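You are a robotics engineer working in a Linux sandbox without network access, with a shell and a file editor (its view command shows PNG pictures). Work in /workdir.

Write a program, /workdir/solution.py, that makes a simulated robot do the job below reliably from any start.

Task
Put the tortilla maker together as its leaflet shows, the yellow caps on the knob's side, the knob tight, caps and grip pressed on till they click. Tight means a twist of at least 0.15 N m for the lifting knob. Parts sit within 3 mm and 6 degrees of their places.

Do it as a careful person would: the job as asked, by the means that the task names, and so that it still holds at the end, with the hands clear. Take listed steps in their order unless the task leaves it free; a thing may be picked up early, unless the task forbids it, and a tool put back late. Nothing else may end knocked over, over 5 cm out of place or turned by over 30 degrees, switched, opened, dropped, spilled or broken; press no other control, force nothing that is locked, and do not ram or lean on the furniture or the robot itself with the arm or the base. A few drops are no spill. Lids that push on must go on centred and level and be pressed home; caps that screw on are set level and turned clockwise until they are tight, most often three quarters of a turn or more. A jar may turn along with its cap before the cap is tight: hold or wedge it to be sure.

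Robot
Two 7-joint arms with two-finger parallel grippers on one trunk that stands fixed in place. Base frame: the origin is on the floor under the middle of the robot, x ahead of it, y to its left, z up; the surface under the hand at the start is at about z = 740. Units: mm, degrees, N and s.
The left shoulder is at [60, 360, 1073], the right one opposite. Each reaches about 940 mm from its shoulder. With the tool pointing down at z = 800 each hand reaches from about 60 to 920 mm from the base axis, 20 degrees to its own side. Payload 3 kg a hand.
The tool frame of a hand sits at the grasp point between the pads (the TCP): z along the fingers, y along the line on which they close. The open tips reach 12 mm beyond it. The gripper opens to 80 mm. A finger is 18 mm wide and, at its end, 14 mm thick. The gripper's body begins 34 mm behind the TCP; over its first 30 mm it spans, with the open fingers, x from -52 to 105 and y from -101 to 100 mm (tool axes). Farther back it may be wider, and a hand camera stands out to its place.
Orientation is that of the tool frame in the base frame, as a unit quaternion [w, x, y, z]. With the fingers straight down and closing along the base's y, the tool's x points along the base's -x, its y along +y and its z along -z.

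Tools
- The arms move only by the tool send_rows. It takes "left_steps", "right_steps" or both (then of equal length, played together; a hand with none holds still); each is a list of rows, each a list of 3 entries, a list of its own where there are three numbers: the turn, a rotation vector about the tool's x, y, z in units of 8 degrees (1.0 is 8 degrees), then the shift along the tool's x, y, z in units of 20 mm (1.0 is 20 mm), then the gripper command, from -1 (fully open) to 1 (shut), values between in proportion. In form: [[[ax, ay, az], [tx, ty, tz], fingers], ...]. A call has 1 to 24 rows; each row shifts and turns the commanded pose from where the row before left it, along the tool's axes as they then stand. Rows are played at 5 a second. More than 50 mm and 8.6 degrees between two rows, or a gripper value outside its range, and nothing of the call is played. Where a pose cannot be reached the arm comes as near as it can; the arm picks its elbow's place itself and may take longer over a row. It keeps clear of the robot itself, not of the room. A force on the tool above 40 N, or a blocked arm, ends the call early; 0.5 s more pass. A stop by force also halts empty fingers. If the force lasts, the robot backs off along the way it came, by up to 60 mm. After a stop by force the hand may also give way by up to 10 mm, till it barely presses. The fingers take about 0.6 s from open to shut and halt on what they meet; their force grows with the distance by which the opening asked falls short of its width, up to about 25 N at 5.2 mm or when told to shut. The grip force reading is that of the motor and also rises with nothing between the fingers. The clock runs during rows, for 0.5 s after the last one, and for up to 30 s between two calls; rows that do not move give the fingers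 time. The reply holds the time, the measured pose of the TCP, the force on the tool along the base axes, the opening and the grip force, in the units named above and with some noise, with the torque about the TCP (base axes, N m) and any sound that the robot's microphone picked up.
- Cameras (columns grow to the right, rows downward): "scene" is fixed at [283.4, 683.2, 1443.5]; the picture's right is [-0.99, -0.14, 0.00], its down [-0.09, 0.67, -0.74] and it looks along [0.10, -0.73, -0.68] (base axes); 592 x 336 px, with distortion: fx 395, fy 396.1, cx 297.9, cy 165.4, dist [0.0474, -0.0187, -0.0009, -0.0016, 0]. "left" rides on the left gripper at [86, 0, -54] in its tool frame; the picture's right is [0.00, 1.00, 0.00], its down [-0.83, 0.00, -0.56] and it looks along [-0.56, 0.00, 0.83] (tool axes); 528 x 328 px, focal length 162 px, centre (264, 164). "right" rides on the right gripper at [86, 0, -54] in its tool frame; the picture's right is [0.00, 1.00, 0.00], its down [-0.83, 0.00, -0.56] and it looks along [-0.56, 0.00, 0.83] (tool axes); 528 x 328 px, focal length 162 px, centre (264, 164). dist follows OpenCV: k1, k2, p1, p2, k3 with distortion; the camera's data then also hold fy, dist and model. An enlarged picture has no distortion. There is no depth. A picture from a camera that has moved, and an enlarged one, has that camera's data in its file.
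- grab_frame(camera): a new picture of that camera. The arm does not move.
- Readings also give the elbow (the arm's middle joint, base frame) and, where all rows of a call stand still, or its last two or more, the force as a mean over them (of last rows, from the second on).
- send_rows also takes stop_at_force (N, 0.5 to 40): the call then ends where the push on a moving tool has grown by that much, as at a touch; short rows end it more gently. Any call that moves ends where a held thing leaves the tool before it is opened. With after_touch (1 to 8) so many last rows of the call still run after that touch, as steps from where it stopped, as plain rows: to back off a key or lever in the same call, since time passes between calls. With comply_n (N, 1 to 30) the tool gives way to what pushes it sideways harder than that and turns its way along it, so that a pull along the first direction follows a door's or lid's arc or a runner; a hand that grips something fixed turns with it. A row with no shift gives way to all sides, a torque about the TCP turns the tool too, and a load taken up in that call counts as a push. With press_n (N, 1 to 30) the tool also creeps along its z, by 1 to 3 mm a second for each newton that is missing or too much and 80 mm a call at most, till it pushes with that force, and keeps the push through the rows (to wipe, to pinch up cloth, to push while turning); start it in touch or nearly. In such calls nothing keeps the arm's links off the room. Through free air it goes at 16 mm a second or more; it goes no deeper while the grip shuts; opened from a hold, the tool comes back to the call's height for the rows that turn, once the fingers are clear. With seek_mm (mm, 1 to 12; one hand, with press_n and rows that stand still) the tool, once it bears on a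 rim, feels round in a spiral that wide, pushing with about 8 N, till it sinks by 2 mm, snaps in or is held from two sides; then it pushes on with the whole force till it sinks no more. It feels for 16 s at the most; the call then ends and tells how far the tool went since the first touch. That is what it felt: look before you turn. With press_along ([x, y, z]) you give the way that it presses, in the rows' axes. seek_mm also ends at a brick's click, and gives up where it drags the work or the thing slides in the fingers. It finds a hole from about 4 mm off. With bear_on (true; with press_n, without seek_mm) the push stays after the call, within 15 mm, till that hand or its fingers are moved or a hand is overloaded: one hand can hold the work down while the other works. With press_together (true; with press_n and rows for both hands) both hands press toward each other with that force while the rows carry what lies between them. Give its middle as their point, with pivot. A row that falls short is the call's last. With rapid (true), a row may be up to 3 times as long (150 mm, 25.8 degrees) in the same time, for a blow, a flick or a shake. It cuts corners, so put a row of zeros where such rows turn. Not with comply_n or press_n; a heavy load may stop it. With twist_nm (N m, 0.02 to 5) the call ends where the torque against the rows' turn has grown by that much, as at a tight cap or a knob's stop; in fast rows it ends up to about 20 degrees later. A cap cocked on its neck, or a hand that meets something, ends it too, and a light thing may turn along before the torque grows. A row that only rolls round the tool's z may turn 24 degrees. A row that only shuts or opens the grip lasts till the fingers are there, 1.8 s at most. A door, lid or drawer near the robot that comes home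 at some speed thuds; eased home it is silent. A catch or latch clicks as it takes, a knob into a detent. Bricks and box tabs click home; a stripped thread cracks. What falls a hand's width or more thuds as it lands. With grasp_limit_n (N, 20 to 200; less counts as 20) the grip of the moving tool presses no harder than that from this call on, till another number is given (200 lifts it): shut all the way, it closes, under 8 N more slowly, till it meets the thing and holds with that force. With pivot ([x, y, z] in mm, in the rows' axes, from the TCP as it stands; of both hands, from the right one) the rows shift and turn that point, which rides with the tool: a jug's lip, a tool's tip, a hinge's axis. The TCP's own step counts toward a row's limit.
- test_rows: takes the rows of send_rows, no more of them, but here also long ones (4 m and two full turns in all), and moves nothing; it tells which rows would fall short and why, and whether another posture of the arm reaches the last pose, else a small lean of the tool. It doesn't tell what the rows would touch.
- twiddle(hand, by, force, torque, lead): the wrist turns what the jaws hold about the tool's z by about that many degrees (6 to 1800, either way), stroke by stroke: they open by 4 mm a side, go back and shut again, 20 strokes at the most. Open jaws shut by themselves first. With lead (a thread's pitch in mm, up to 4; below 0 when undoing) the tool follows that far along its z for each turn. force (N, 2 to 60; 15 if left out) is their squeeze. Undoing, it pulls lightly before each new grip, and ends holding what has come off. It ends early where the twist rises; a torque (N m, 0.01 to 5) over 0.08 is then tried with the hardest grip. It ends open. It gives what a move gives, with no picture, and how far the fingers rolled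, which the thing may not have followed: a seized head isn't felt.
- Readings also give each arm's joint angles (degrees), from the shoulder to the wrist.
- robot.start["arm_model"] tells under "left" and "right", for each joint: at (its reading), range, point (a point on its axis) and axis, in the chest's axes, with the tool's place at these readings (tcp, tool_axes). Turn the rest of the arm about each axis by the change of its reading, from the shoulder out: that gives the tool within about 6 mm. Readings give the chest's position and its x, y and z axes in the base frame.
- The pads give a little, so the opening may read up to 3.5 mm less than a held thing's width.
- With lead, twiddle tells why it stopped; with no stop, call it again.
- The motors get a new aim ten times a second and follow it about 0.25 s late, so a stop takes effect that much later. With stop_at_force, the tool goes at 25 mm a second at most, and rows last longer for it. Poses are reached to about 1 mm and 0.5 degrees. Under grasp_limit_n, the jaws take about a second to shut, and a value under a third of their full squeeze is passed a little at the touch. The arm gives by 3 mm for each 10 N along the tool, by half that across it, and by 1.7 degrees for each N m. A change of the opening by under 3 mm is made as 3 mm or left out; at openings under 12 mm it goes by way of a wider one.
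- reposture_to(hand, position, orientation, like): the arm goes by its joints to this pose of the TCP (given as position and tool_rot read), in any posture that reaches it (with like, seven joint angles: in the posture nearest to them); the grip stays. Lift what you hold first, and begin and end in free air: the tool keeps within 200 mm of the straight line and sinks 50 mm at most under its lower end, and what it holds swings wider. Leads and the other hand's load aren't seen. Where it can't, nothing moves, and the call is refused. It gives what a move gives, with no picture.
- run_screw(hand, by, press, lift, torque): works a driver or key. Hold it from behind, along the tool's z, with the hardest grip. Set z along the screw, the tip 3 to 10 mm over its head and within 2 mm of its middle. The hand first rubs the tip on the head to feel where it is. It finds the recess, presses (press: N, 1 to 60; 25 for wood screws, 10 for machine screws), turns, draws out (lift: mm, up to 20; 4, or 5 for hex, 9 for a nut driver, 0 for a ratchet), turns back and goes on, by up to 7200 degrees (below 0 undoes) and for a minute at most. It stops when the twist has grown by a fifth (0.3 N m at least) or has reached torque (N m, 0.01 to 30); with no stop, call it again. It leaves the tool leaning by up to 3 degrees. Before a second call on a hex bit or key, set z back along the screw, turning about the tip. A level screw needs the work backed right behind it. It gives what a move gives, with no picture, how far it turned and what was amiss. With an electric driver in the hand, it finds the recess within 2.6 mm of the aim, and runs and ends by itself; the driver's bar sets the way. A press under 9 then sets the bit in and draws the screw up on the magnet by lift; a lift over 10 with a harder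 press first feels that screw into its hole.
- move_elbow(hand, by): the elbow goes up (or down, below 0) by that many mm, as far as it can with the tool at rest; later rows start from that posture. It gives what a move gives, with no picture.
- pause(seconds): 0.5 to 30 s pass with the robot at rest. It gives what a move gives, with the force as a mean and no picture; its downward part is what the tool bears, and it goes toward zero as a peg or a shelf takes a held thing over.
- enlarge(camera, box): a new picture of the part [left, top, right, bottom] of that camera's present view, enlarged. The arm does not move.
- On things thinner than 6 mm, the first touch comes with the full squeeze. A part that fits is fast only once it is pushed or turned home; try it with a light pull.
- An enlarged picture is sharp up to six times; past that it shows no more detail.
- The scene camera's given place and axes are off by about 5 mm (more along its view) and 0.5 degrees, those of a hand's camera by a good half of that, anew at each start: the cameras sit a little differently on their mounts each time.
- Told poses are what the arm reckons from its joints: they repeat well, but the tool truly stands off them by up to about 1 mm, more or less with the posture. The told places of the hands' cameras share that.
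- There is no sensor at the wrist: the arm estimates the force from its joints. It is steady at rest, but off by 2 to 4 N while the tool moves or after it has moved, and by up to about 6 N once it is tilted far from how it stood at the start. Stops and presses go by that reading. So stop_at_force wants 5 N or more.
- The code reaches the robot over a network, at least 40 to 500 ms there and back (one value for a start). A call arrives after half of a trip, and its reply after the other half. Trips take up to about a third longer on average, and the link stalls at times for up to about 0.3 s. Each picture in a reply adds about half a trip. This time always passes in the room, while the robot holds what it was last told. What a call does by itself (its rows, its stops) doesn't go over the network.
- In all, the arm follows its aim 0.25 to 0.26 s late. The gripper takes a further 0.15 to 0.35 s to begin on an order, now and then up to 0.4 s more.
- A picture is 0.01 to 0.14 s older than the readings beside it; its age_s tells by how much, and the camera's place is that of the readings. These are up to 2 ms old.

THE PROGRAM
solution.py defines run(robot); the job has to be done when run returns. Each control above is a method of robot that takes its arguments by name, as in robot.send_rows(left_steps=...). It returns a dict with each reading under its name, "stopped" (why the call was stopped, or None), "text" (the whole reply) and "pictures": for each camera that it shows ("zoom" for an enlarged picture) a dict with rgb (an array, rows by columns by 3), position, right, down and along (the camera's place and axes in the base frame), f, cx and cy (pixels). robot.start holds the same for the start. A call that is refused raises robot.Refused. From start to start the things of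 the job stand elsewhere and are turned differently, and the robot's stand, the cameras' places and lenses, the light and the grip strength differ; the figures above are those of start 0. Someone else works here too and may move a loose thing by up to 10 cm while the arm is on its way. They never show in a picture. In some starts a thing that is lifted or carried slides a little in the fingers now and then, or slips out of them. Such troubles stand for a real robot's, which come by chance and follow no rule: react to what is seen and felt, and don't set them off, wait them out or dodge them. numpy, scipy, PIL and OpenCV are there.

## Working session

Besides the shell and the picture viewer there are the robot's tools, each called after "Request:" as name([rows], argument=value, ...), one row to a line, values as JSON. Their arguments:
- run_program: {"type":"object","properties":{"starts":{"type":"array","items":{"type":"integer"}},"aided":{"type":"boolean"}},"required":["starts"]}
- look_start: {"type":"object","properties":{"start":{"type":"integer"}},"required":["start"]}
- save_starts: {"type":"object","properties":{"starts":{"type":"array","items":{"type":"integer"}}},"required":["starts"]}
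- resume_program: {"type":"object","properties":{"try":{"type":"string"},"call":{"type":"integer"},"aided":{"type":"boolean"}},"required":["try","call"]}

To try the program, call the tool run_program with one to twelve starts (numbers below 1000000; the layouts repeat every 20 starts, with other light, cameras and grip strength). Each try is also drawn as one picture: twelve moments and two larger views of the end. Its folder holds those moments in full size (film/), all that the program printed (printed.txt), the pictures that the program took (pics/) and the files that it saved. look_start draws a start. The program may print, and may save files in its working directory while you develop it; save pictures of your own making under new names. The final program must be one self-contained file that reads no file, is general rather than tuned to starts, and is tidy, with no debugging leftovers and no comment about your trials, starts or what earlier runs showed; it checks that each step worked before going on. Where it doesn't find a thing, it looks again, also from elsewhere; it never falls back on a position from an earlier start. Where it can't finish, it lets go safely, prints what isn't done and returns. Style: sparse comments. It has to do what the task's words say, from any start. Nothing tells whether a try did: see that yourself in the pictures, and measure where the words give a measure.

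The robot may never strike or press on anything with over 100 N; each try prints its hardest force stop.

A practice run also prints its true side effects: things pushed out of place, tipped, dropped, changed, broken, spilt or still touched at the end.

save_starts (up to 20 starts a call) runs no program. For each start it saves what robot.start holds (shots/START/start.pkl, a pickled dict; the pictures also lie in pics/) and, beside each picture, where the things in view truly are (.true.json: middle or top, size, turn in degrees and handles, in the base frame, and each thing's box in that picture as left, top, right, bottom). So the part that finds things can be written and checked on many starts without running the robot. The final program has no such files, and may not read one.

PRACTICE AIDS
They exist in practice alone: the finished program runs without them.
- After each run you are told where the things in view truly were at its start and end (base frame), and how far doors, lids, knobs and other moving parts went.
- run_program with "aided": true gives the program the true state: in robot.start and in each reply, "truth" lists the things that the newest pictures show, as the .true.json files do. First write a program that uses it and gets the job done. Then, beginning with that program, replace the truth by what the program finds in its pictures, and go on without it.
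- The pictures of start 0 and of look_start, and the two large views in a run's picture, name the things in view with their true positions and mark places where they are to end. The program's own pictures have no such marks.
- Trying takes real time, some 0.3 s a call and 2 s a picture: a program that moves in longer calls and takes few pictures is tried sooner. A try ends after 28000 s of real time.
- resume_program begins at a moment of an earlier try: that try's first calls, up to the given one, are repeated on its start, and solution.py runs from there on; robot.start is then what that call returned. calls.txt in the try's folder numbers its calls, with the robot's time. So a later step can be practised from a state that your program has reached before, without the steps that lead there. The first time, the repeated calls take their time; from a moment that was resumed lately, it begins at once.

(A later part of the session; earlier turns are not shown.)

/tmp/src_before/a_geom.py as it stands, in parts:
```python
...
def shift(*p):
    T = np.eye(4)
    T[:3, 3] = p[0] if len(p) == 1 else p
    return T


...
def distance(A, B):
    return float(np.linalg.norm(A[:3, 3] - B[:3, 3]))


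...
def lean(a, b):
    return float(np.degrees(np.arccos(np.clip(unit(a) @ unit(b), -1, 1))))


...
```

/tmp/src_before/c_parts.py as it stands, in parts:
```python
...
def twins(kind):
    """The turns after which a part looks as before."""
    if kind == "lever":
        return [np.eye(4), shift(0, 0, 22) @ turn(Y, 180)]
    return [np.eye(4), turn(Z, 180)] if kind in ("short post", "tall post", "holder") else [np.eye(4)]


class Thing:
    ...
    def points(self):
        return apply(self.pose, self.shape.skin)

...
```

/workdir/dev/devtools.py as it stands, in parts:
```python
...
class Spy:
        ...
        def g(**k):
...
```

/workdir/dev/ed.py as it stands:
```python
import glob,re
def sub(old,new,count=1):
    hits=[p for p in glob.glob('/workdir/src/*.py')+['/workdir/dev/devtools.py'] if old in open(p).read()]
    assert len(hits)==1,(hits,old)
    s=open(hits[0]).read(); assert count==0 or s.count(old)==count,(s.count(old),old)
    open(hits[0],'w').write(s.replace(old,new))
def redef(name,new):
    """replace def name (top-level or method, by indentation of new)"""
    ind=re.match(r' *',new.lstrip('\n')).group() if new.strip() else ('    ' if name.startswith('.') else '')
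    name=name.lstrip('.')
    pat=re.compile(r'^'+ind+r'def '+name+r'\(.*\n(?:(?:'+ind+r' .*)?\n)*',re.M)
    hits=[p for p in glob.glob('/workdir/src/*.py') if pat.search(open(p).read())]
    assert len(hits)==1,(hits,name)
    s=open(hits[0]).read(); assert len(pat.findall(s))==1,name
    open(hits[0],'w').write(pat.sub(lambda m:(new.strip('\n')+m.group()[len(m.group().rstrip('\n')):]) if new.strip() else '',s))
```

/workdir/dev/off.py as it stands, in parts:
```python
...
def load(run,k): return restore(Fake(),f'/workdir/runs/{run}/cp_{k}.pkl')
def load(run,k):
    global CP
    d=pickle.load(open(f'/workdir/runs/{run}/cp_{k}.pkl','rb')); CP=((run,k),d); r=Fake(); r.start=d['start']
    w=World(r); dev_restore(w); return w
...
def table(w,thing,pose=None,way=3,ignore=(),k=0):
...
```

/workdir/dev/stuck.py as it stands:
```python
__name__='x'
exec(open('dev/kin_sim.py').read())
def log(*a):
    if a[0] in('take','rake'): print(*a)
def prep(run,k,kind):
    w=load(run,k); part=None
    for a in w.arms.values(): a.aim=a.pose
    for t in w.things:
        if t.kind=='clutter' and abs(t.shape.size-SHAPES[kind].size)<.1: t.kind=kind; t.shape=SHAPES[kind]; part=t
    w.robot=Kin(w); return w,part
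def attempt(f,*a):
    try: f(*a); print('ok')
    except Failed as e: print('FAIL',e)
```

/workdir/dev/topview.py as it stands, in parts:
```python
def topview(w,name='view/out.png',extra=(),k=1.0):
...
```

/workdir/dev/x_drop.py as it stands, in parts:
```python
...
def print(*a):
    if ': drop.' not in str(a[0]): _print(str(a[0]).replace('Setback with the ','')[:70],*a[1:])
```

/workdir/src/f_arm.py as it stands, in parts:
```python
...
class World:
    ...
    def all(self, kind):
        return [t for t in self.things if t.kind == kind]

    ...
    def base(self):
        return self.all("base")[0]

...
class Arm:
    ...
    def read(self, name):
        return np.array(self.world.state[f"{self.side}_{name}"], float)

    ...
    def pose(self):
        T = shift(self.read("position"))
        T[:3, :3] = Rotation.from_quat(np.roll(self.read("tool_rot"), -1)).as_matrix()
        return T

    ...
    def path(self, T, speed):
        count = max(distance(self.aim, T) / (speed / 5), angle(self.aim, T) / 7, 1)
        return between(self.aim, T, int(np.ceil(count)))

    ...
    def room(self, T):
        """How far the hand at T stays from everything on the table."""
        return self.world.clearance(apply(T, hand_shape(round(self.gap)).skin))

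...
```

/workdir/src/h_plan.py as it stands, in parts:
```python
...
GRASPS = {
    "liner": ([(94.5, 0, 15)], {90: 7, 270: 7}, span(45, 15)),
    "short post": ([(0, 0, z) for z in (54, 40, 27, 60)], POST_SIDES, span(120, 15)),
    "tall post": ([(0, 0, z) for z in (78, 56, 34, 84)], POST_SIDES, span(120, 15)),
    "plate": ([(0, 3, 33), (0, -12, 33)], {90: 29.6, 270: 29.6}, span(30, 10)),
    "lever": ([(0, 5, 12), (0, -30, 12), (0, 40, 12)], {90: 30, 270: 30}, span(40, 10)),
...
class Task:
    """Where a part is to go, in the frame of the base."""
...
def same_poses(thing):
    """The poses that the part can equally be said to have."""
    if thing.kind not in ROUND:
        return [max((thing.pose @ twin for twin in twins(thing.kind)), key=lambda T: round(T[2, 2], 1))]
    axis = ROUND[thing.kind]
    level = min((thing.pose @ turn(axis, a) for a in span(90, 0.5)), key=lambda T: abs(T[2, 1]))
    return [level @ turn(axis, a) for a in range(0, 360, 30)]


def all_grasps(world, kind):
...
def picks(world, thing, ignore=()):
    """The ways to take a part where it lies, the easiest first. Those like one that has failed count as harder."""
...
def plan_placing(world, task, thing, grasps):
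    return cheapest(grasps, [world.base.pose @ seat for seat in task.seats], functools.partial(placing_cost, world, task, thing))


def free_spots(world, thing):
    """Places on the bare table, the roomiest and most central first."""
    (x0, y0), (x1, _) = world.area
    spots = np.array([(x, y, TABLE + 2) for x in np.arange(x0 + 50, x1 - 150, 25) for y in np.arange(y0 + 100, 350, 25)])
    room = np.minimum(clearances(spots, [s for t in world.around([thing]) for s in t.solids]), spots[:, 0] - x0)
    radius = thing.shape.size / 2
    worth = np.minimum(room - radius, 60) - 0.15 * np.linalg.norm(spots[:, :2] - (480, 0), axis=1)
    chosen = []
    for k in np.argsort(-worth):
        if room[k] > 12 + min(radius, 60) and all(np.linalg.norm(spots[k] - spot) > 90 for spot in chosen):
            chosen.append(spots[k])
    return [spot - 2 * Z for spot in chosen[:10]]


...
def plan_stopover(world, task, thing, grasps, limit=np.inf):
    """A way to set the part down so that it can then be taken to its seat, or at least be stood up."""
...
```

```bash
cd /workdir && grep "^\[" runs/071_start288/log.txt | cut -c1-220; cat > /tmp/t.py <<'E'
exec(open('dev/stuck.py').read())
for cp in ('f353','f665'):
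    w,part=prep('071_start288',cp,'short post')
    print(part.pose.round(2))
    for k in range(3): table(w,part,k=k)
    print([(g.arm.side,round(g.cost,1),round(lean(g.tool[:3,2],-Z))) for g in picks(w,part)])
E
time python3 /tmp/t.py
```

```text
[240 0s r0] CHECKPOINT 3
[293 389s r46] follow_base 0.88 0.06 0.05
[293 389s r49] found ['short post'] short post [872.87 239.94 769.08] 0.78
[293 389s r49] CHECKPOINT 4
[293 389s r65] rake short post [872.87 239.94 769.08] [-112.44    0.      0.  ] False left [905.99 221.3  780.53] [176.07  -0.    37.42] -36.57
[296 418s r82] advance [ -0.  -0. -30.] moved [  0.1   0.5 -29.7] left 0.30 [-1.  -0.5  1.6] False
[300 428s r91] FAILED Failed('no way to bring the short post to its place') 
[300 428s r91] CHECKPOINT f300
[353 472s r134] follow_base 0.90 0.44 0.03
[353 472s r137] found ['short post'] short post [775.35 229.49 762.7 ] 0.82
[353 472s r151] FAILED Failed('no way to bring the short post to its place') 
[353 472s r151] CHECKPOINT f353
[405 528s r201] follow_base 0.88 0.37 0.00
[405 528s r205] found ['short post'] short post [775.51 229.7  762.71] 0.82
[405 528s r219] FAILED Failed('no way to bring the short post to its place') 
[405 528s r219] CHECKPOINT f405
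[457 587s r271] follow_base 0.88 0.15 0.02
[457 587s r274] found ['short post'] short post [775.16 230.01 763.51] 0.74
[457 587s r288] FAILED Failed('no way to bring the short post to its place') 
[457 587s r288] CHECKPOINT f457
[509 646s r338] follow_base 0.89 0.21 0.06
[509 646s r341] found ['short post'] short post [775.44 229.59 763.16] 0.79
[509 646s r355] FAILED Failed('no way to bring the short post to its place') 
[509 646s r355] CHECKPOINT f509
[561 704s r406] follow_base 0.86 0.15 0.05
[561 704s r409] found ['short post'] short post [775.49 230.17 762.61] 0.79
[561 704s r423] FAILED Failed('no way to bring the short post to its place') 
[561 704s r423] CHECKPOINT f561
[613 761s r472] follow_base 0.88 0.14 0.03
[613 761s r476] found ['short post'] short post [775.22 229.93 763.51] 0.81
[613 761s r489] FAILED Failed('no way to bring the short post to its place') 
[613 761s r489] CHECKPOINT f613
[665 817s r539] follow_base 0.90 0.33 0.02
[665 817s r542] found ['short post'] short post [775.41 229.63 762.81] 0.81
[665 817s r555] FAILED Failed('no way to bring the short post to its place') 
[665 817s r555] CHECKPOINT f665
[[  1.    -0.02  -0.02 775.99]
 [ -0.02  -0.28  -0.96 261.13]
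 [  0.01   0.96  -0.28 772.06]
 [  0.     0.     0.     1.  ]]
  l 90 45:ik 60:ik 75:fing-plate-1 90:body-plate-8 105:2 120:fing-plate1
  l 270 -120:fing-plate1 -105:2 -90:2 -75:fing-plate-1 -60:fing-plate-2 -45:ik
  r 90 45:ik 60:ik 75:ik 90:ik 105:ik 120:ik
  r 270 -120:ik -105:ik -90:ik -75:ik -60:ik -45:ik
  l 90 45:ik 60:ik 75:body-plate-13 90:body-plate-8 105:2 120:1
  l 270 -120:1 -105:1 -90:1 -75:1 -60:body-plate-6 -45:ik
  r 90 45:ik 60:ik 75:ik 90:ik 105:ik 120:ik
  r 270 -120:ik -105:ik -90:ik -75:ik -60:ik -45:ik
  l 90 45:ik 60:ik 75:body-plate-12 90:body-plate-5 105:2 120:1
  l 270 -120:1 -105:1 -90:1 -75:1 -60:body-plate-1 -45:body-table
  r 90 45:ik 60:ik 75:ik 90:ik 105:ik 120:ik
  r 270 -120:ik -105:ik -90:ik -75:ik -60:ik -45:ik
[('left', np.float64(6.7), 105), ('left', np.float64(7.6), 105), ('left', np.float64(7.6), 105), ('left', np.float64(7.7), 90), ('left', np.float64(7.7), 90), ('left', np.float64(7.9), 120), ('left', np.float64(7.9), 120), ('left', np.float64(8.4), 90), ('left', np.float64(8.5), 75), ('left', np.float64(8.5), 105), ('left', np.float64(8.6), 105), ('left', np.float64(8.6), 105), ('left', np.float64(8.7), 90), ('left', np.float64(8.8), 120), ('left', np.float64(8.8), 120), ('left', np.float64(8.9), 120), ('left', np.float64(9.0), 120), ('left', np.float64(9.1), 105), ('left', np.float64(9.2), 120), ('left', np.float64(9.2), 120), ('left', np.float64(9.3), 90), ('left', np.float64(9.3), 105), ('left', np.float64(9.4), 120), ('left', np.float64(9.4), 120), ('left', np.float64(9.5), 105), ('left', np.float64(9.5), 75), ('left', np.float64(9.6), 105), ('left', np.float64(9.7), 90), ('left', np.float64(9.8), 120), ('left', np.float64(9.8), 120), ('left', np.float64(9.9), 75), ('left', np.float64(10.1), 105), ('left', np.float64(10.1),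 90), ('left', np.float64(10.2), 105), ('left', np.float64(10.2), 90), ('left', np.float64(10.3), 120), ('left', np.float64(10.3), 120), ('left', np.float64(10.4), 105), ('left', np.float64(10.5), 75), ('left', np.float64(10.5), 105), ('left', np.float64(10.9), 75), ('left', np.float64(11.1), 105), ('left', np.float64(11.2), 105), ('left', np.float64(11.2), 90), ('left', np.float64(11.3), 120), ('left', np.float64(11.3), 120), ('left', np.float64(11.5), 105), ('left', np.float64(11.8), 75), ('left', np.float64(12.5), 105), ('left', np.float64(12.9), 60), ('left', np.float64(13.4), 60)]
[[  1.    -0.02  -0.02 776.  ]
 [ -0.02  -0.29  -0.96 261.25]
 [  0.01   0.96  -0.29 772.24]
 [  0.     0.     0.     1.  ]]
  l 90 45:ik 60:ik 75:fing-plate-1 90:body-plate-8 105:2 120:4
  l 270 -120:4 -105:2 -90:2 -75:fing-plate-1 -60:fing-plate-2 -45:ik
  r 90 45:ik 60:ik 75:ik 90:ik 105:ik 120:ik
  r 270 -120:ik -105:ik -90:ik -75:ik -60:ik -45:ik
  l 90 45:ik 60:ik 75:body-plate-13 90:body-plate-9 105:2 120:1
  l 270 -120:1 -105:1 -90:1 -75:1 -60:body-plate-6 -45:ik
  r 90 45:ik 60:ik 75:ik 90:ik 105:ik 120:ik
  r 270 -120:ik -105:ik -90:ik -75:ik -60:ik -45:ik
  l 90 45:ik 60:ik 75:body-plate-11 90:body-plate-5 105:2 120:1
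  l 270 -120:1 -105:1 -90:1 -75:1 -60:body-plate-1 -45:ik
  r 90 45:ik 60:ik 75:ik 90:ik 105:ik 120:ik
  r 270 -120:ik -105:ik -90:ik -75:ik -60:ik -45:ik
[('left', np.float64(6.6), 105), ('left', np.float64(7.5), 90), ('left', np.float64(7.5), 105), ('left', np.float64(7.6), 105), ('left', np.float64(7.8), 90), ('left', np.float64(7.9), 120), ('left', np.float64(7.9), 120), ('left', np.float64(8.2), 90), ('left', np.float64(8.4), 105), ('left', np.float64(8.5), 75), ('left', np.float64(8.5), 105), ('left', np.float64(8.6), 105), ('left', np.float64(8.7), 120), ('left', np.float64(8.7), 90), ('left', np.float64(8.7), 120), ('left', np.float64(8.8), 120), ('left', np.float64(8.8), 120), ('left', np.float64(9.0), 120), ('left', np.float64(9.1), 120), ('left', np.float64(9.1), 120), ('left', np.float64(9.1), 105), ('left', np.float64(9.1), 120), ('left', np.float64(9.2), 90), ('left', np.float64(9.3), 105), ('left', np.float64(9.4), 120), ('left', np.float64(9.4), 120), ('left', np.float64(9.4), 105), ('left', np.float64(9.5), 75), ('left', np.float64(9.6), 105), ('left', np.float64(9.7), 90), ('left', np.float64(9.8), 120), ('left', np.float64(9.8), 120), ('left', np.float64(9.9), 75), ('left', np.float64(10.0), 90), ('left', np.float64(10.1), 105), ('left', np.float64(10.2), 90), ('left', np.float64(10.3), 105), ('left', np.float64(10.3), 120), ('left', np.float64(10.3), 120), ('left', np.float64(10.4), 105), ('left', np.float64(10.5), 75), ('left', np.float64(10.6), 105), ('left', np.float64(10.9), 75), ('left', np.float64(11.1), 105), ('left', np.float64(11.2), 90), ('left', np.float64(11.2), 105), ('left', np.float64(11.3), 120), ('left', np.float64(11.3), 120), ('left', np.float64(11.6), 105), ('left', np.float64(11.8), 75), ('left', np.float64(12.6), 105), ('left', np.float64(12.8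), 60), ('left', np.float64(13.5), 60)]
real	0m3.349s
user	0m2.729s
sys	0m0.153s
```

```bash
cd /workdir && cat src/c_parts.py | sed -n 95,153p; cat src/e_find.py | sed -n 85,279p
```

```text
            shape.line((a[0], s * (g + a[1]), a[2]), (b[0], s * (g + b[1]), b[2]), X, X, dark=-s)
    return shape


SHAPES = {
    "base": base_shape(), "liner": liner_shape(), "short post": post_shape(66), "tall post": post_shape(90),
    "plate": plate_shape(), "lever": lever_shape(), "pin": pin_shape(), "holder": holder_shape(), "leaflet": leaflet_shape(),
    "cap": Shape(1.2).rod((0, 0, 0), X, 17.4, 8.95).circle((0, 0, 0), -X, 3.85, hole=True, weight=0.5),
    "grip": Shape(2).rod((0, 0, 0), X, 54, 13).circle((0, 0, 0), -X, 8.1, hole=True).circle((60, 0, 0), X, 8.7),
    "knob": Shape(1.5).rod((0, 0, 0), Z, 10, 9.9, (True, False)).rod((0, 0, 14), Z, 10, 14).circle((0, 0, 28), Z, 9, weight=0.3),
}
ON_REST = [("grip", shift(-30, 39, 19))] + [(kind, shift(x, y, 15)) for kind, x in (("pin", -90), ("cap", 43)) for y in (-43, -3)]
SHAPES["rest"] = rest_shape()
CLOSE_UP = {"pin": pin_shape(0.3)}  # from close by, the glint on the shaft outshines its edges
ROUND = {"pin": X, "cap": X, "grip": X, "knob": Z}


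def twins(kind):
    """The turns after which a part looks as before."""
    if kind == "lever":
        return [np.eye(4), shift(0, 0, 22) @ turn(Y, 180)]
    return [np.eye(4), turn(Z, 180)] if kind in ("short post", "tall post", "holder") else [np.eye(4)]


class Thing:
    def __init__(self, kind, pose, shape=None):
        self.kind = kind
        self.pose = pose
        self.shape = shape or SHAPES[kind]
        self.seated = False

    @property
    def middle(self):
        return apply(self.pose, self.shape.middle)

    @property
    def points(self):
        return apply(self.pose, self.shape.skin)

    @property
    def pieces(self):
        return [apply(self.pose, points) for points in self.shape.pieces]

    @property
    def solids(self):
        return self.shape.placed(self.pose)

    def is_within(self, reach, point):
        local = (point - self.pose[:3, 3]) @ self.pose[:3, :3]
        return max(*(self.shape.lo - local), *(local - self.shape.hi)) < reach

    def clearance(self, points, radii=0.0, cap=40.0):
        local = apply(inv(self.pose), points)
        radii = np.broadcast_to(radii, len(local))
        outside = functools.reduce(np.maximum, np.maximum(self.shape.lo - local, local - self.shape.hi).T)
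        near = outside - radii < cap
        return float((clearances(local[near], self.shape.solids) - radii[near]).min(initial=cap)) if near.any() else cap




def alike(kind, A, B, shift_limit, turn_limit):
    shape = SHAPES[kind]
    if np.linalg.norm(apply(A, shape.middle) - apply(B, shape.middle)) > shift_limit:
        return False
    if kind in ROUND:
        return lean(A[:3, :3] @ ROUND[kind], B[:3, :3] @ ROUND[kind]) < turn_limit
    return min(angle(A @ twin, B) for twin in twins(kind)) < turn_limit


def shortlist(kind, found):
    """The best of these scored poses, without near repeats."""
    best = []
    for score, T in sorted(found, key=lambda f: -f[0]):
        if len(best) == 12 or score < 0.3 or best and score < best[0][0] - 0.15:
            break
        if not any(alike(kind, T, U, 15, 25) for _, U in best):
            best.append((score, T))
    return best


def guesses(grid, corner, kind, levels):
    """The poses at which the thing best fills the coloured cells."""
    large = SHAPES[kind].is_large
    pad = 60 if large else 20
    padded = np.pad(grid, ((0, 26), (pad, pad), (pad, pad)), "edge")
    strides = np.array(padded.strides)[[1, 2, 0]] // padded.itemsize
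    yaws = span(40, 2) if kind == "leaflet" else range(0, 360, 4 if large else 15)
    found = []
    for stance, level in itertools.product(range(len(STANCES.get(kind, [UPRIGHT]))), levels):
        pose, inner, outer = probes(kind, stance)
        layer = grid[min(int((level + inner[:, 2].mean()) / CELL), len(grid) - 1)]
        cells = np.argwhere(cv2.dilate(layer, None, iterations=9 if kind in ("holder", "rest") else 1) > 0.55)
        cells = cells[(cells % 2 == 0).all(1)] if large else cells
        for yaw in yaws if len(cells) else ():
            spun = shift(CELL / 2, CELL / 2, level) @ turn(Z, yaw)
            filled, spilt = (padded.ravel()[((cells + pad) @ strides[:2])[:, None] + (apply(spun, p) // CELL).astype(int) @ strides]
                             for p in (inner, outer))
            score = filled.mean(1) - 0.6 * spilt.mean(1)
            T = shift(*corner[:2], TABLE + level) @ turn(Z, yaw) @ pose
            found += [(score[k], shift(*(CELL * cells[k]), 0) @ T) for k in np.argsort(-score)[:3]]
    return shortlist(kind, found)


def guesses_on(host, views, kind, known):
    """The poses on top of a thing of its own colour at which the part's edges show best."""
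    corner, close, found = host.middle - (200, 200, 0), sharpest(views, host, 4), []
    grid = hull(views, COLOUR[kind], corner, (100, 100, 30))
    cells = np.argwhere(grid > 0.5)
    grid[tuple(cells[clearances(corner + CELL * cells[:, [1, 2, 0]], screens_for(host, known) + host.solids) < -2].T)] = 0
    moves = moves_about(host.pose, *(span(half, 3) for half in host.shape.hi[:2]), 0, 0, 0, 0)
    for stance, yaw in itertools.product(range(len(STANCES[kind])), range(0, 360, 15)):
        pose, inner, _ = probes(kind, stance)
        T = host.pose @ shift(DECKS[host.kind] * Z) @ turn(Z, yaw)
        x, y, z = ((apply(T, inner[:40]) + moves[:, None, :3, 3] - corner) / CELL).round().astype(int).clip(0, (99, 99, 29)).T
        if len(coloured := moves[grid[z, x, y].mean(0) > 0.78]):
            score = 1.5 * sweep(close, SHAPES[kind], T @ pose, coloured, 1.2)
            found += [(score[k], coloured[k] @ T @ pose) for k in np.argsort(-score)[:2]]
    return shortlist(kind, found)


def sharpest(views, thing, count=5):
    points = thing.points
    shares = [v.inside(v.project(points)).mean() for v in views]
    showing = [v for v, share in zip(views, shares) if share > 0.4 * max(shares)]
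    return sorted(showing, key=lambda v: np.linalg.norm(v.pose[:3, 3] - thing.middle) / v.f)[:count]


def screens_for(thing, known):
    return [s for t in known if t is not thing and t.kind in SHAPES and t.clearance(thing.points, cap=90) < 90 for s in t.solids]


def grounded(thing):
    """The pose set exactly level on the table or on the rest; None where the thing doesn't lie so."""
    up = max(np.vstack([thing.pose[:3, :3].T, -thing.pose[:3, :3].T]), key=lambda axis: axis[2])
    T = shift(thing.middle) @ turn(unit(np.cross(up, Z)), lean(up, Z)) @ shift(-thing.middle) @ thing.pose
    drop = min(apply(T, thing.shape.skin)[:, 2].min() - TABLE - np.array([-0.5, 5.5]), key=abs)
    return raised(T, -drop) if lean(up, Z) < 2.5 and abs(drop) < 2.5 else None


def credit(views, shape, T, score, known):
    """The score of a pose, less where little of the thing would show or where it would lie inside another."""
    body, whole, screens = apply(T, shape.pieces[0]), apply(T, shape.skin), [s for t in known for s in t.solids]
    rooms = [t.clearance(whole if t.kind == "base" and shape is SHAPES["pin"] else body) for t in known if t.kind in SHAPES]
    room = min(rooms + [whole[:, 2].min() - TABLE])
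    shown = sum(len(view.outline(shape, T, screens)[0]) for view in views) / len(shape.edges)
    return score * min(1, shown / 0.4) * (room > -6)


def settle(views, thing, known):
    """Takes a rough pose to the best one near it. Returns how well that is borne out."""
    views, screens, shape = sharpest(views, thing), screens_for(thing, known), thing.shape
    slide = span(15, 3) if shape.is_large else span(6, 2)
    moves = moves_about(shift(thing.middle), slide, slide, 0, 0, 0, span(2, 2) if shape.is_large else span(14, 7))
    T = moves[np.argmax(sweep(views, shape, thing.pose, moves, 1.5, screens))] @ thing.pose
    results = [fit(views, shape, T, (6, 6, 0, 0, 0, 6), (4, 2, 1.2), screens)]
    if results[0][1] < 0.85 and thing.kind not in FIXTURES:
        T, score = fit(views, shape, T, FREE, (6, 4, 3, 2, 1.2), screens)
        results.append((T, score - 0.04))
    thing.pose, score = max([(T, credit(views, shape, T, score, known)) for T, score in results], key=lambda r: r[1])
    return score


def best_fit(views, thing, moves, known, screens):
    """Gives the thing the best of the poses that it is fitted to after each of the moves. Returns it and its score."""
    results = [fit(views, thing.shape, move @ thing.pose, FREE, (6, 4, 3, 2, 1.2), screens) for move in moves]
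    thing.pose, score = max([(T, credit(views, thing.shape, T, score, known)) for T, score in results], key=lambda r: r[1])
    return thing, score - 0.04


def tip_up(views, thing, known):
    """Like settle, for a thing that leans on another."""
    views, screens, shape, points = sharpest(views, thing), screens_for(thing, known), thing.shape, thing.points[::3]
    tilts = span(28, 4) if shape.is_large else span(42, 7)
    moves = moves_about(shift(thing.middle), span(8, 4), span(8, 4), 0, tilts, tilts, 0)
    moves[:, 2, 3] = points[:, 2].min() - (moves[:, 2, :3] @ points.T).min(1)
    best = moves[np.argsort(-sweep(views, shape, thing.pose, moves, 2, screens))[:4]]
    return best_fit(views, thing, best, known, screens)[1]


def search(views, kind, known, area, levels=(0,)):
    """The likeliest thing of this kind in the area that is not yet known, and how sure that is."""
    corner = np.r_[area[0], TABLE + CELL / 2]
    height = max(levels) + (100 if kind in ("tall post", "short post", "grip", "pin") else 52)
    grid = hull(views, COLOUR[kind], corner, (np.r_[area[1] - area[0], height] // CELL).astype(int).tolist(), known)

    def lacks_spur(thing):
        cell = np.roll(apply(thing.pose, SPURS.get(kind, 0 * X)) - corner, 1) / CELL
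        return kind in SPURS and grid[tuple(np.clip(cell.round().astype(int), 0, np.array(grid.shape) - 1))] < 0.35

    hosts = [t for t in known if t.kind in DECKS and "post" in kind and any(levels)]
    best, top, filled = None, 0.0, 0.0
    for filling, T in sum((guesses_on(host, views, kind, known) for host in hosts), guesses(grid, corner, kind, levels)):
        thing = Thing(kind, T)
        score = settle(views, thing, known) - 0.2 * lacks_spur(thing)
        if score + filling > top + filled:
            best, top, filled = thing, score, filling
        if top > 0.88:
            break
    poses = [best.pose @ other for other in LOOKALIKES.get(kind, []) + [UPRIGHT]] if best else []
    for refine in (settle, tip_up):
        for thing in [Thing(kind, T) for T in poses if refine is settle or top < 0.72 and kind not in FIXTURES]:
            score = refine(views, thing, known) - 0.2 * lacks_spur(thing)
            if score > top:
                best, top = thing, score
    return best, top


def search_below(views, kind, known, pose):
    """Like search, for a large part that was let go at the pose and may lie askew on other things."""
    thing, rng = Thing(kind, pose), np.random.default_rng(0)
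    corner, tops = thing.middle[:2] - 300, np.full((600, 600), TABLE, np.float32)
    for points in sorted((p for t in known if t.kind not in ("wall", "leaflet") for p in t.pieces), key=lambda p: p[:, 2].max()):
        cv2.fillConvexPoly(tops, cv2.convexHull((points[:, :2] - corner).astype(np.int32)), points[:, 2].max())
    tops = cv2.erode(tops, None, iterations=3)

    def landed(v):
        moves = motions(shift(thing.middle), v)
        points = thing.points[::2] @ moves[:, :3, :3].transpose(0, 2, 1) + moves[:, None, :3, 3]
        x, y = np.moveaxis((points[..., :2] - corner).astype(int).clip(0, 599), 2, 0)
        moves[:, 2, 3] += (tops[y, x] - points[..., 2]).max(1)
        return moves

    tries = np.zeros((1, 6))
    thing.pose = landed(tries)[0] @ pose
    views, screens = sharpest(views, thing, 6), screens_for(thing, known)
    for blur, spread in ((3, 1), (2.5, 0.4), (2, 0.25), (1.5, 0.12), (1.2, 0.06)):
        tries = rng.normal(rng.choice(tries, 10000), spread * np.array([25, 25, 0, 12, 12, 10]))
        tries = tries[np.argsort(-sweep(views, thing.shape, thing.pose, landed(tries), blur))[:120]]
    return best_fit(views, thing, landed(tries[::12]), known, screens)


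def table_area(views):
    size = (np.ptp(REGION, axis=0) // CELL).tolist()
    top = hull(views, "table", np.r_[REGION[0], TABLE], size + [1])[0] > 0.5
    top = cv2.morphologyEx(top.astype(np.uint8), cv2.MORPH_OPEN, np.ones((5, 5)))
    rows = top.mean(1) > 0.25
    return np.array([REGION[0] + CELL * np.array([rows.argmax(), (top[rows].mean(0) > 0.15).argmax()]), REGION[1]])


def clutter(views, known, area, cell=12):
    """Blocks around whatever else stands on the table."""
    corner = np.r_[area[0], TABLE + cell / 2]
    grid = hull(views, "vivid", corner, (np.ptp(area, axis=0) // cell).astype(int).tolist() + [12], known, cell, 1.0) > 0.72
    points = corner + cell * np.argwhere(grid & grid[:4].any(0))[:, [1, 2, 0]]
    points = points[clearances(points, [s for t in known for s in t.solids]) > 22]
    tiles = points[:, :2] // (4 * cell)
    groups = [points[(tiles == tile).all(1)] for tile in np.unique(tiles, axis=0)]
    shape = Shape()
    for group in (g for g in groups if len(g) > 3):
        shape.block((*(group.min(0)[:2] - cell / 2), TABLE), group.max(0) + cell / 2, 24)
    return [Thing("clutter", np.eye(4), shape)] if shape.solids else []
```

```bash
cd /workdir && sed -n 1,84p src/e_find.py; cat src/g_look.py
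```

```text
# ---------------------------------------------------------------- finding things

def table_tint(views):
    """The table's colour: the warmer half of the brighter half of what lies on its plane."""
    spots = np.stack(np.meshgrid(span(180, 12) + 650, span(480, 12), TABLE), -1).reshape(-1, 3)
    samples = []
    for view in views:
        uv = view.project(spots)
        u, v = uv[view.inside(uv)].round().astype(int).T
        if len(u) > 50:
            samples.append(view.chroma[v, u][view.smooth[v, u, 1] >= np.median(view.smooth[v, u, 1])])
    samples = np.vstack(samples)
    tint = np.median(samples[samples[:, 1] > np.median(samples[:, 1])], 0)
    for _ in range(3):
        tint = samples[np.linalg.norm(samples - tint, axis=1) < 0.08].mean(0)
    return tint


COLOUR = {"base": "walnut", "plate": "walnut", "lever": "walnut", "tall post": "walnut", "short post": "walnut",
          "leaflet": "white", "liner": "white", "holder": "shade", "rest": "other", "grip": "red", "knob": "red",
          "cap": "yellow", "pin": "steel"}
UPRIGHT = np.eye(4)
POST_STANCES = [UPRIGHT, turn(Y, 90), turn(X, 90), turn(X, 180)]
STANCES = {"leaflet": [turn(Y, 30)], "lever": [UPRIGHT, turn(Y, 90)], "short post": POST_STANCES, "tall post": POST_STANCES,
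           "cap": [UPRIGHT, turn(Y, 90), turn(Y, -90)], "grip": [UPRIGHT, turn(Y, -90)], "knob": [UPRIGHT, turn(Y, 74), turn(Y, 180)],
           "pin": [turn(Y, a) for a in (4.2, 24, -18, -36, -54)]}
LOOKALIKES = {"plate": [turn(Z, 180)], "liner": [turn(Z, a) for a in (90, 180, 270)],
              "lever": [shift(0, 7, 0) @ turn(Z, 180), shift(0, 31, 0) @ turn(Z, 180)],
              "short post": [shift(0, 0, 66) @ turn(X, 180)], "tall post": [shift(0, 0, 90) @ turn(X, 180)],
              "cap": [shift(17.4, 0, 0) @ turn(Z, 180)], "grip": [shift(57, 0, 0) @ turn(Z, 180)]}
SPURS = {"lever": (0, 137, 11), "plate": (0, 105, 32), "liner": (86, 0, 2)}  # what tells a part's ends apart
FIXTURES = ("base", "rest", "holder", "leaflet")
DECKS = {"base": 24, "plate": 20}  # the heights of the broad faces on which a post may come to lie
FREE = (6, 6, 6, 10, 10, 10)
REGION = np.array([(150, -660), (1100, 520)])
CELL = 4


def hull(views, colour, corner, size, known=(), cell=CELL, doubt=0.02):
    """For each cell of a grid (z, x, y), the share of the views in which it has the colour."""
    hits, votes = np.zeros((2, size[2], size[0], size[1]), np.float32)
    like = [t for t in known
            if colour in ("vivid", "other", COLOUR.get(t.kind)) or (colour, COLOUR.get(t.kind)) == ("steel", "white")]
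    for view in views:
        mask = view.mask(colour)
        explained = view.cover([p for t in like for p in t.pieces], 2)
        screened = view.cover([p for t in known for p in t.pieces], 1)
        weight = np.where(explained, 0.05, np.where(screened & ~mask, 0.3, 1.0)) * ~view.cover(view.hand.pieces[:7], 5)
        layers = np.dstack([weight * np.where(explained, 0.4, mask), weight]).astype(np.float32)
        lens = np.array([(view.f, 0, view.centre[0]), (0, view.f, view.centre[1]), (0, 0, 1)]) @ inv(view.pose)[:3]
        for k in range(size[2]):
            to_pixels = np.c_[cell * lens[:, 1], cell * lens[:, 0], lens @ (*corner[:2], corner[2] + cell * k, 1)]
            warped = cv2.warpPerspective(layers, to_pixels, (size[1], size[0]), flags=cv2.INTER_NEAREST | cv2.WARP_INVERSE_MAP)
            hits[k] += warped[..., 0]
            votes[k] += warped[..., 1]
    return hits / (votes + doubt)


def on_floor(shape, T):
    T = T @ shift(-shape.skin.mean(0))
    return raised(T, -apply(T, shape.skin)[:, 2].min())


@functools.cache
def probes(kind, stance):
    """A stance set on the floor, and points that should and should not have the thing's colour."""
    shape = SHAPES[kind]
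    T = STANCES.get(kind, [UPRIGHT])[stance]
    if kind == "leaflet":
        foot = np.outer(span(205, 10), Y) + Z
        ends = np.array([(x, y, 1) for x in range(3, 20, 2) for y in (-200, 200)])
        return raised(T, 5), np.vstack([foot + 6 * X, ends]), np.vstack([foot - 6 * X, ends * (1, 1.15, 1)])
    if kind == "rest":
        loads = [(-81, -43), (-81, -3), (52, -43), (52, -3), (-20, 39), (20, 39)]
        gaps = [(x, y) for x in (-81, -20, 52) for y in (-23, 16, -62)] + [(85, -43), (85, -3), (-60, 39), (60, 39)]
        return T, *(np.array([(x + d, y + e, 16) for x, y in spots for d in (-4, 4) for e in (-3, 3)]) for spots in (loads, gaps))
    T = on_floor(shape, T)
    if kind == "holder":
        holes = np.array([(x + dx, dy, 21) for x in (-72, -24, 24, 72) for dx in (-4, 4) for dy in (-7, 0, 7)])
        return T, holes, np.vstack([holes + 17 * X, holes - 17 * X])
    skin, solids = apply(T, shape.skin), shape.placed(T)
    points = np.random.default_rng(0).uniform(skin.min(0) - (9, 9, 0), skin.max(0) + 9, (40000, 3))
    gap, lateral = clearances(points, solids), clearances(points * (1, 1, 0), [p[np.abs(p[:, 2]) < 0.9] for p in solids])
    return T, points[gap < -0.7][:160], points[(gap > 4) & (gap < 9) & (lateral > -10)][:160]
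# ---------------------------------------------------------------- looking

TILES = [(x, y, x + 0.5, y + 0.5) for x in (0, 0.5) for y in (0, 0.4)]
FLAT = (3, 3, 0, 0, 0, 3)  # the freedom of a thing that slides on a level surface
RAISED = (6, 22, 44, 64)  # the heights at which a part may lie on other things
STUBBY = ("short post", "tall post", "cap", "knob")
WANTED = [["leaflet"], ["base"], ["liner"], ["plate"], ["lever"], ["holder"], ["rest"],
          ["tall post", "short post"] * 2, ["grip"], ["knob"], ["cap"] * 2, ["pin"] * 2]


def scan(arm, sway):
    """Pictures of this arm's half of the table."""
    views = []
    for far, y in ((False, 370), (False, 110), (True, 110), (True, 370)):
        x = np.clip(table_area(views)[0, 0] + 330, 540, 700) if far else 400
        arm.travel(pinch((x - sway, (y - sway) * SIDE[arm.side], TABLE + 320), 0, 12))
        arm.rest()
        views += [arm.look(box=box) for box in TILES]
        if arm.tint is None and len(views) > len(TILES):
            arm.tint = table_tint(views)
            for view in views:
                view.tint = arm.tint
    arm.park()
    return views


def where_let_go(world, views, kind):
    """The results of searching around the place where a part was last in the fingers."""
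    pose = world.last_held[kind]
    if SHAPES[kind].is_large:
        return (search_below(views, kind, world.around(), pose @ stance) for stance in STANCES.get(kind, [UPRIGHT]))
    area = np.clip(apply(pose, SHAPES[kind].middle)[:2], world.area[0] + 130, world.area[1] - 130) + [[-130], [130]]
    return (search(views, kind, world.around(), area, levels) for levels in ((0,), RAISED))


def identify(world, views, groups, levels=(0,)):
    """Adds the things that are missing from the world, where the views show them."""
    for group in groups:
        while missing := [k for k in dict.fromkeys(group) if len(world.all(k)) < group.count(k)]:
            thing, score = max((search(views, k, world.around(), world.area, levels) for k in missing), key=lambda r: r[1])
            further = (found for k in missing if k in world.last_held for found in where_let_go(world, views, k))
            while score < 0.75 and (found := next(further, None)):
                thing, score = max((thing, score), found, key=lambda r: r[1])
            log("found", missing, thing and thing.kind, thing and thing.middle, score)  # DEV
            if score < (0.58 if "grip" in group else 0.42):  # any red handle looks somewhat like the grip
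                break
            world.things.append(thing)
            if (level := grounded(thing)) is not None:
                thing.pose = level
            if thing.kind == "leaflet":
                world.area[1, 0] = min(1020, thing.pose[0, 3] + 90)
            if thing.kind == "rest":
                world.things += [Thing(kind, thing.pose @ T) for kind, T in ON_REST if not world.all(kind)]


def above(arm, point, height):
    """Poses that put the camera straight above a point."""
    return [pinch(point + height * Z, yaw, 20) @ shift(-arm.mount[:3, 3]) for yaw in range(0, 360, 30)]


def sight_in(arm, views):
    """Corrects the camera's aim, and these views of it, by looking at the base from all round."""
    base, around = arm.world.base, []
    poses = [T for T in above(arm, base.middle - 40 * X, 290)[::2] if arm.effort(T, arm.opening) < 9]
    for T in sorted(poses, key=lambda T: arm.chain.solve(T)[0][6]):
        arm.travel(T)
        arm.rest()
        around.append(arm.look(base.points))
    arm.park()
    arm.fit_mount(around + sharpest(views, base, 4), base)
    for view in views + around:
        view.pose = view.hand.pose @ arm.mount
    return around


def find_base(world, scans):
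    views = sum(scans.values(), [])
    world.area = table_area(views) + [(8, 8), (0, 0)]
    world.things = [Thing("wall", shift(0, world.area[0, 1], 0), Shape().block((-400, -300, 0), (1500, -33, 2000), 2000))]
    identify(world, views, WANTED[:2])
    if not world.all("base"):
        raise Failed("the base is nowhere to be seen")
    views = [view for arm, own_views in scans.items() for view in sight_in(arm, own_views)]
    follow_base(world, views)
    sides = [support(views, notch_shape(), world.base.pose @ turn(Z, a), tolerance=1.5) for a in (0, 180)]
    log("notch", sides)  # DEV
    if abs(sides[0] - sides[1]) < 0.2:
        raise Failed("the base's notch is nowhere to be seen")
    world.base.pose = world.base.pose @ turn(Z, 180 * np.argmax(sides))


def survey(world, afresh=False):
    """Looks over the whole table and brings what is known of it up to date."""
    for arm in world.arms.values():
        arm.park()
    sway = next(world.sways)
    scans = {arm: scan(arm, sway) for arm in world.arms.values()}
    views = sum(scans.values(), [])
    world.things = [t for t in world.things if t.kind != "clutter"]
    if afresh:
        find_base(world, scans)
    dump_views(world, views)  # DEV
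    forget_moved(world, views)
    follow_base(world, views)
    identify(world, views, WANTED)
    identify(world, views, WANTED, RAISED)
    world.things += clutter(views, world.around(), world.area)


def is_there(views, thing, known):
    """False where the views show other colours in the thing's place."""
    points = thing.points[::3]
    points = points + 0.3 * (points.mean(0) - points) if thing.kind != "pin" else apply(thing.pose, np.outer(span(5, 1) + 9, X))
    screens, seen = screens_for(thing, known), []
    for view in views:
        uv = view.project(points)
        shown = view.inside(uv) & ~hidden(points, view.pose[:3, 3], view.screens, 4) & ~hidden(points, view.pose[:3, 3], screens)
        if shown.any():
            seen += view.mask(COLOUR[thing.kind])[tuple(uv[shown].round().astype(int).T[::-1])].tolist()
    return len(seen) < len(points) / 2 or np.mean(seen) > 0.6


def forget_moved(world, views, centre=None):
    parts = [t for t in world.around() if t.kind in GRASPS and not t.seated]
    gone = [t for t in parts if (centre is None or np.linalg.norm(t.middle - centre) < 260) and not is_there(views, t, world.around())]
    world.things = [t for t in world.things if t not in gone]
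    log("gone", [t.kind for t in gone]) if gone else None  # DEV
    return gone


def joined(things):
    """One shape for things that move together, in the frame of the first."""
    whole = Shape()
    for thing in things:
        whole.join(thing.shape, inv(things[0].pose) @ thing.pose)
    return Thing(things[0].kind, things[0].pose, whole)


def follow_base(world, views):
    """Finds the base again, with all that is fitted to it, wherever it has been shifted."""
    whole = joined(world.assembly)
    views, sigma = sharpest(views, whole, 8), (8, 8, 0, 0, 0, 8)
    T, score = fit(views, whole.shape, whole.pose, sigma, (6, 3, 1.5))
    if score < 0.6:
        moves = moves_about(shift(whole.middle), span(112, 8), span(112, 8), 0, 0, 0, span(44, 4))
        for move in moves[np.argsort(-sweep(views, whole.shape, whole.pose, moves, 4))[:8]]:
            T, score = max((T, score), fit(views, whole.shape, move @ whole.pose, sigma, (8, 5, 3, 1.5)), key=lambda r: r[1])
    log("follow_base", score, distance(T, whole.pose), angle(T, whole.pose))  # DEV
    if score < 0.35:
        raise Failed("the base is nowhere to be seen")
    world.carry(T @ inv(whole.pose))


def peer(arm, point, *others):
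    """Brings the camera straight above a point, if it can without the fingers hiding the others."""
    hiding = lambda T: sum(max(0, -T[:2, 0] @ unit((other - point)[:2]) - 0.5) for other in others)
    arm.travel(min(above(arm, point, 130), key=lambda T: arm.effort(T, arm.opening) + angle(T, arm.aim) / 90 + 6 * hiding(T)))
    arm.rest()


def near(point, reach):
    return point + reach * np.vstack([np.eye(3), -np.eye(3)])


def refit(world, views, thing, sigma, axes=None, start=None, known=None):
    """The thing's pose in close views, and how well they bear it out."""
    screens, reaches = screens_for(thing, known or world.things), (3, 1.5, 0.8, 0.5)
    shape, start = CLOSE_UP.get(thing.kind, thing.shape), thing.pose if start is None else start
    T, score = fit(views, shape, start, sigma, reaches, screens, axes)
    if score < 0.7:
        wider = fit(views, shape, start, 2 * np.array(sigma), (9, 6, 4) + reaches, screens, axes)
        T, score = max((T, score), wider, key=lambda r: r[1])
    show(world, views, thing, T, score, screens)  # DEV
    return T, score


def hides_tip(arm, hold):
    """Whether the hand hides the tip of a pin from its own camera."""
    return hidden(apply(hold, [(101, 0, 0)]), arm.mount[:3, 3], hand_shape(18).solids[:7])[0]


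def see_held(arm, views=None):
    """Measures how the part sits in the fingers. Its tilt is only taken up where it has clearly changed."""
    world, thing, freedom = arm.world, arm.held, (3, 1, 3, 1, 5, 1)
    views = views or [arm.look(apply(arm.pose @ arm.hold, thing.shape.skin))]
    tool = views[-1].hand.pose
    thing.pose = tool @ arm.hold
    T, score = refit(world, views, thing, freedom, tool)
    if score < 0.7:
        wide = views + [arm.look(np.vstack([near(point, 25) for point in thing.points[::9]]))]
        moves = moves_about(tool, span(14, 2), 0, span(14, 2), 0, span(60, 3), 0)
        best = moves[np.argsort(-sweep(wide, thing.shape, thing.pose, moves, 1))[:3]]
        others = [refit(world, wide, thing, freedom, tool, move @ thing.pose) for move in best]
        T, score = max([(T, score)] + others, key=lambda r: r[1] + 0.04 * (r[0] is T))
    if score < 0.45:
        raise Failed(f"the {thing.kind} does not sit in the fingers as it should")
    if thing.kind in STUBBY and angle(T, thing.pose) < 3:
        T = refit(world, views, thing, (3, 1, 3, 0, 0, 0), tool, shift(T[:3, 3] - thing.pose[:3, 3]) @ thing.pose)[0]
    if thing.kind == "pin" and hides_tip(arm, arm.hold):
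        log("blind", score, refit(world, views, thing, (1, 1, 3, 0, 0, 1), tool)[1], angle(T, thing.pose))  # DEV
        T = max((T, score - 0.08), refit(world, views, thing, (1, 1, 3, 0, 0, 1), tool), key=lambda r: r[1])[0]
    thing.pose, arm.hold = T, inv(tool) @ T
```

```bash
cd /workdir && cat > /tmp/t.py <<'E'
exec(open('dev/stuck.py').read())
w,part=prep('071_start288','f353','short post')
w.misses=[]
print(w.area, free_spots(w,part), part.shape.size)
holes = [shift(x, 103, 8) for x in (-26, 26)]
holes = [hole for hole in holes if all(distance(w.base.pose @ hole, t.pose) > 5 for t in w.assembly)]
kind='short post'
task=Task(kind, [hole @ twin for hole in holes for twin in twins(kind)], 36 * Z, (0, 0, 18))
every=list(all_grasps(w,kind))
on=[p for g in every if g.cost<3 and (p:=plan_placing(w,task,part,[g]))]
print(len(on))
print(plan_stopover(w,task,part,picks(w,part)))
topview(w)
E
time python3 /tmp/t.py; cat dev/topview.py
```

```text
[[ 526 -520]
 [1020  520]] [array([ 826., -270.,  740.]), array([ 826., -420.,  740.]), array([851., -45., 740.]), array([ 851., -145.,  740.])] 75.20638270785267
152
None
def topview(w,name='view/out.png',extra=(),k=1.0):
    im=np.full((int(1000*k),int(1300*k),3),255,np.uint8)
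    px=lambda p:np.c_[(600-p[:,1])*k,(1150-p[:,0])*k].round().astype(np.int32)
    (x0,y0),(x1,y1)=w.area
    cv2.polylines(im,[px(np.array([(x0,y0),(x1,y0),(x1,y1),(x0,y1)]))],True,(0,0,0))
    for t in list(w.things)+list(extra):
        if t.kind=='wall': continue
        col=(0,0,255) if t in extra else (0,160,0) if t.seated else (160,160,160) if t.kind=='clutter' else (200,0,0)
        for p in t.pieces: cv2.polylines(im,[cv2.convexHull(px(p))],True,col)
        if t.kind!='clutter': cv2.putText(im,t.kind,tuple(int(a) for a in px(t.middle[None])[0]),0,.4,(0,0,0))
    cv2.imwrite(name,im)
real	0m14.503s
user	0m14.138s
sys	0m0.183s
```

View /workdir/view/out.png

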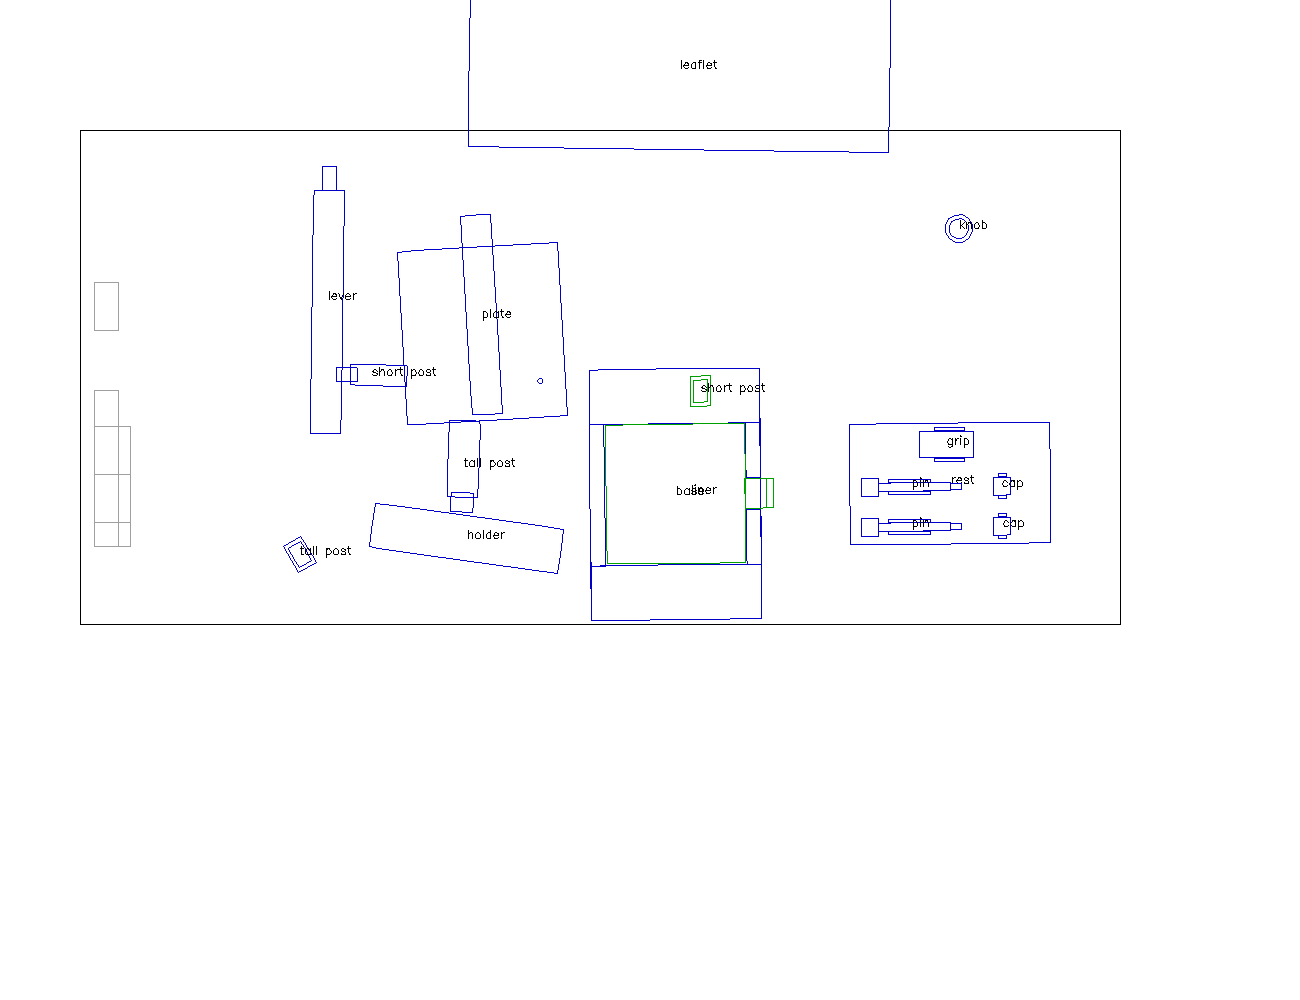

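```bash
cd /workdir && cat > /tmp/t.py <<'E'
exec(open('dev/off.py').read())
import os
seen={}
for d in sorted(glob.glob('runs/0[4-7]*_start*'),reverse=True):
    run=d.split('/')[1]; s=int(run.split('start')[1])%20
    if s in seen or not os.path.exists(d+'/cp_1.pkl'): continue
    try: w=load(run,1)
    except Exception as e: continue
    c=w.all('clutter')
    pts=c[0].points if c else np.zeros((0,3))
    left=pts[pts[:,1]>0]
    parts=max(t.points[:,1].max() for t in w.things if t.kind in GRASPS)
    seen[s]=1
    print(s,run,w.area.ravel(),'clutter left ymin',left[:,1].min() if len(left) else None,'parts ymax',round(parts))
E
python3 /tmp/t.py | sort -n
```

```text
0 070_start280 [ 242 -520  797  520] clutter left ymin 470.0 parts ymax 324
1 070_start281 [ 434 -520  946  520] clutter left ymin 470.0 parts ymax 366
2 070_start282 [ 434 -520  981  520] clutter left ymin 470.0 parts ymax 333
3 070_start283 [ 242 -568  757  520] clutter left ymin 422.0 parts ymax 301
4 070_start284 [ 290 -516  829  520] clutter left ymin 474.0 parts ymax 417
5 070_start305 [ 430 -520  976  520] clutter left ymin 470.0 parts ymax 327
6 070_start306 [ 338 -520  851  520] clutter left ymin 470.0 parts ymax 368
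7 070_start287 [ 430 -516  955  520] clutter left ymin 474.0 parts ymax 401
8 070_start288 [ 526 -520 1020  520] clutter left ymin 470.0 parts ymax 346
9 070_start289 [ 482 -568 1002  520] clutter left ymin 422.0 parts ymax 341
10 049_start230 [ 290 -620  834  520] clutter left ymin 370.0 parts ymax 230
11 066_start211 [ 338 -520  889  520] clutter left ymin 470.0 parts ymax 320
12 064_start252 [ 478 -568  998  520] clutter left ymin 422.0 parts ymax 324
13 064_start253 [ 338 -568  868  520] clutter left ymin 422.0 parts ymax 310
14 066_start214 [ 338 -572  876  520] clutter left ymin 418.0 parts ymax 357
15 064_start255 [ 430 -516  975  520] clutter left ymin 474.0 parts ymax 329
16 064_start256 [ 430 -516  964  520] clutter left ymin 474.0 parts ymax 373
17 070_start297 [ 190 -520  737  520] clutter left ymin 470.0 parts ymax 374
18 070_start298 [ 434 -520  953  520] clutter left ymin 470.0 parts ymax 372
19 064_start259 [ 238 -568  760  520] clutter left ymin 422.0 parts ymax 371
```

```bash
cd /workdir && cat > /tmp/e.py <<'E'
from ed import *
sub("for y in np.arange(y0 + 100, 350, 25)])","for y in y0 + np.arange(100, 930, 25)])")
sub("if room[k] > 12 + min(radius, 60) and all(np.linalg.norm(spots[k] - spot) > 90 for spot in chosen):","if room[k] > 5 + min(radius, 65) and all(np.linalg.norm(spots[k] - spot) > 90 for spot in chosen):")
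sub("for spot in chosen[:10]]","for spot in chosen[:12]]")
sub("key=lambda T: round(T[2, 2], 1))]","key=lambda T: (round(T[2, 2], 1), round(T[2, 1] - T[2, 0])))]")
E
PYTHONPATH=dev python3 /tmp/e.py; cat > /tmp/t.py <<'E'
exec(open('dev/stuck.py').read())
w,part=prep('071_start288','f353','short post')
w.misses=[]
print(w.area, free_spots(w,part), part.shape.size)
t0=time.time()
attempt(fit_post,w,'short post',103); print(time.time()-t0)
E
time python3 /tmp/t.py 2>&1 | tail -20
```

```text
[[ 526 -520]
 [1020  520]] [array([ 826., -270.,  740.]), array([676., 380., 740.]), array([776., 380., 740.]), array([ 826., -420.,  740.]), array([676.,  55., 740.]), array([851., -45., 740.]), array([ 851., -145.,  740.]), array([576., 355., 740.]), array([ 776., -345.,  740.])] 75.20638270785267
take short post left [775.35 229.49 762.7 ] 51.01970858199931 [ 69.28  69.28 -69.28]
take short post right [676.21  55.   753.5 ] 16.603039094787558 [ 90.73 -90.73  52.38]
take short post right [ 826.  -270.   771.5] 1.8205593963123663 [127.28 127.28  -0.  ]
ok
40.51709818840027
real	0m41.197s
user	0m40.392s
sys	0m0.067s
```

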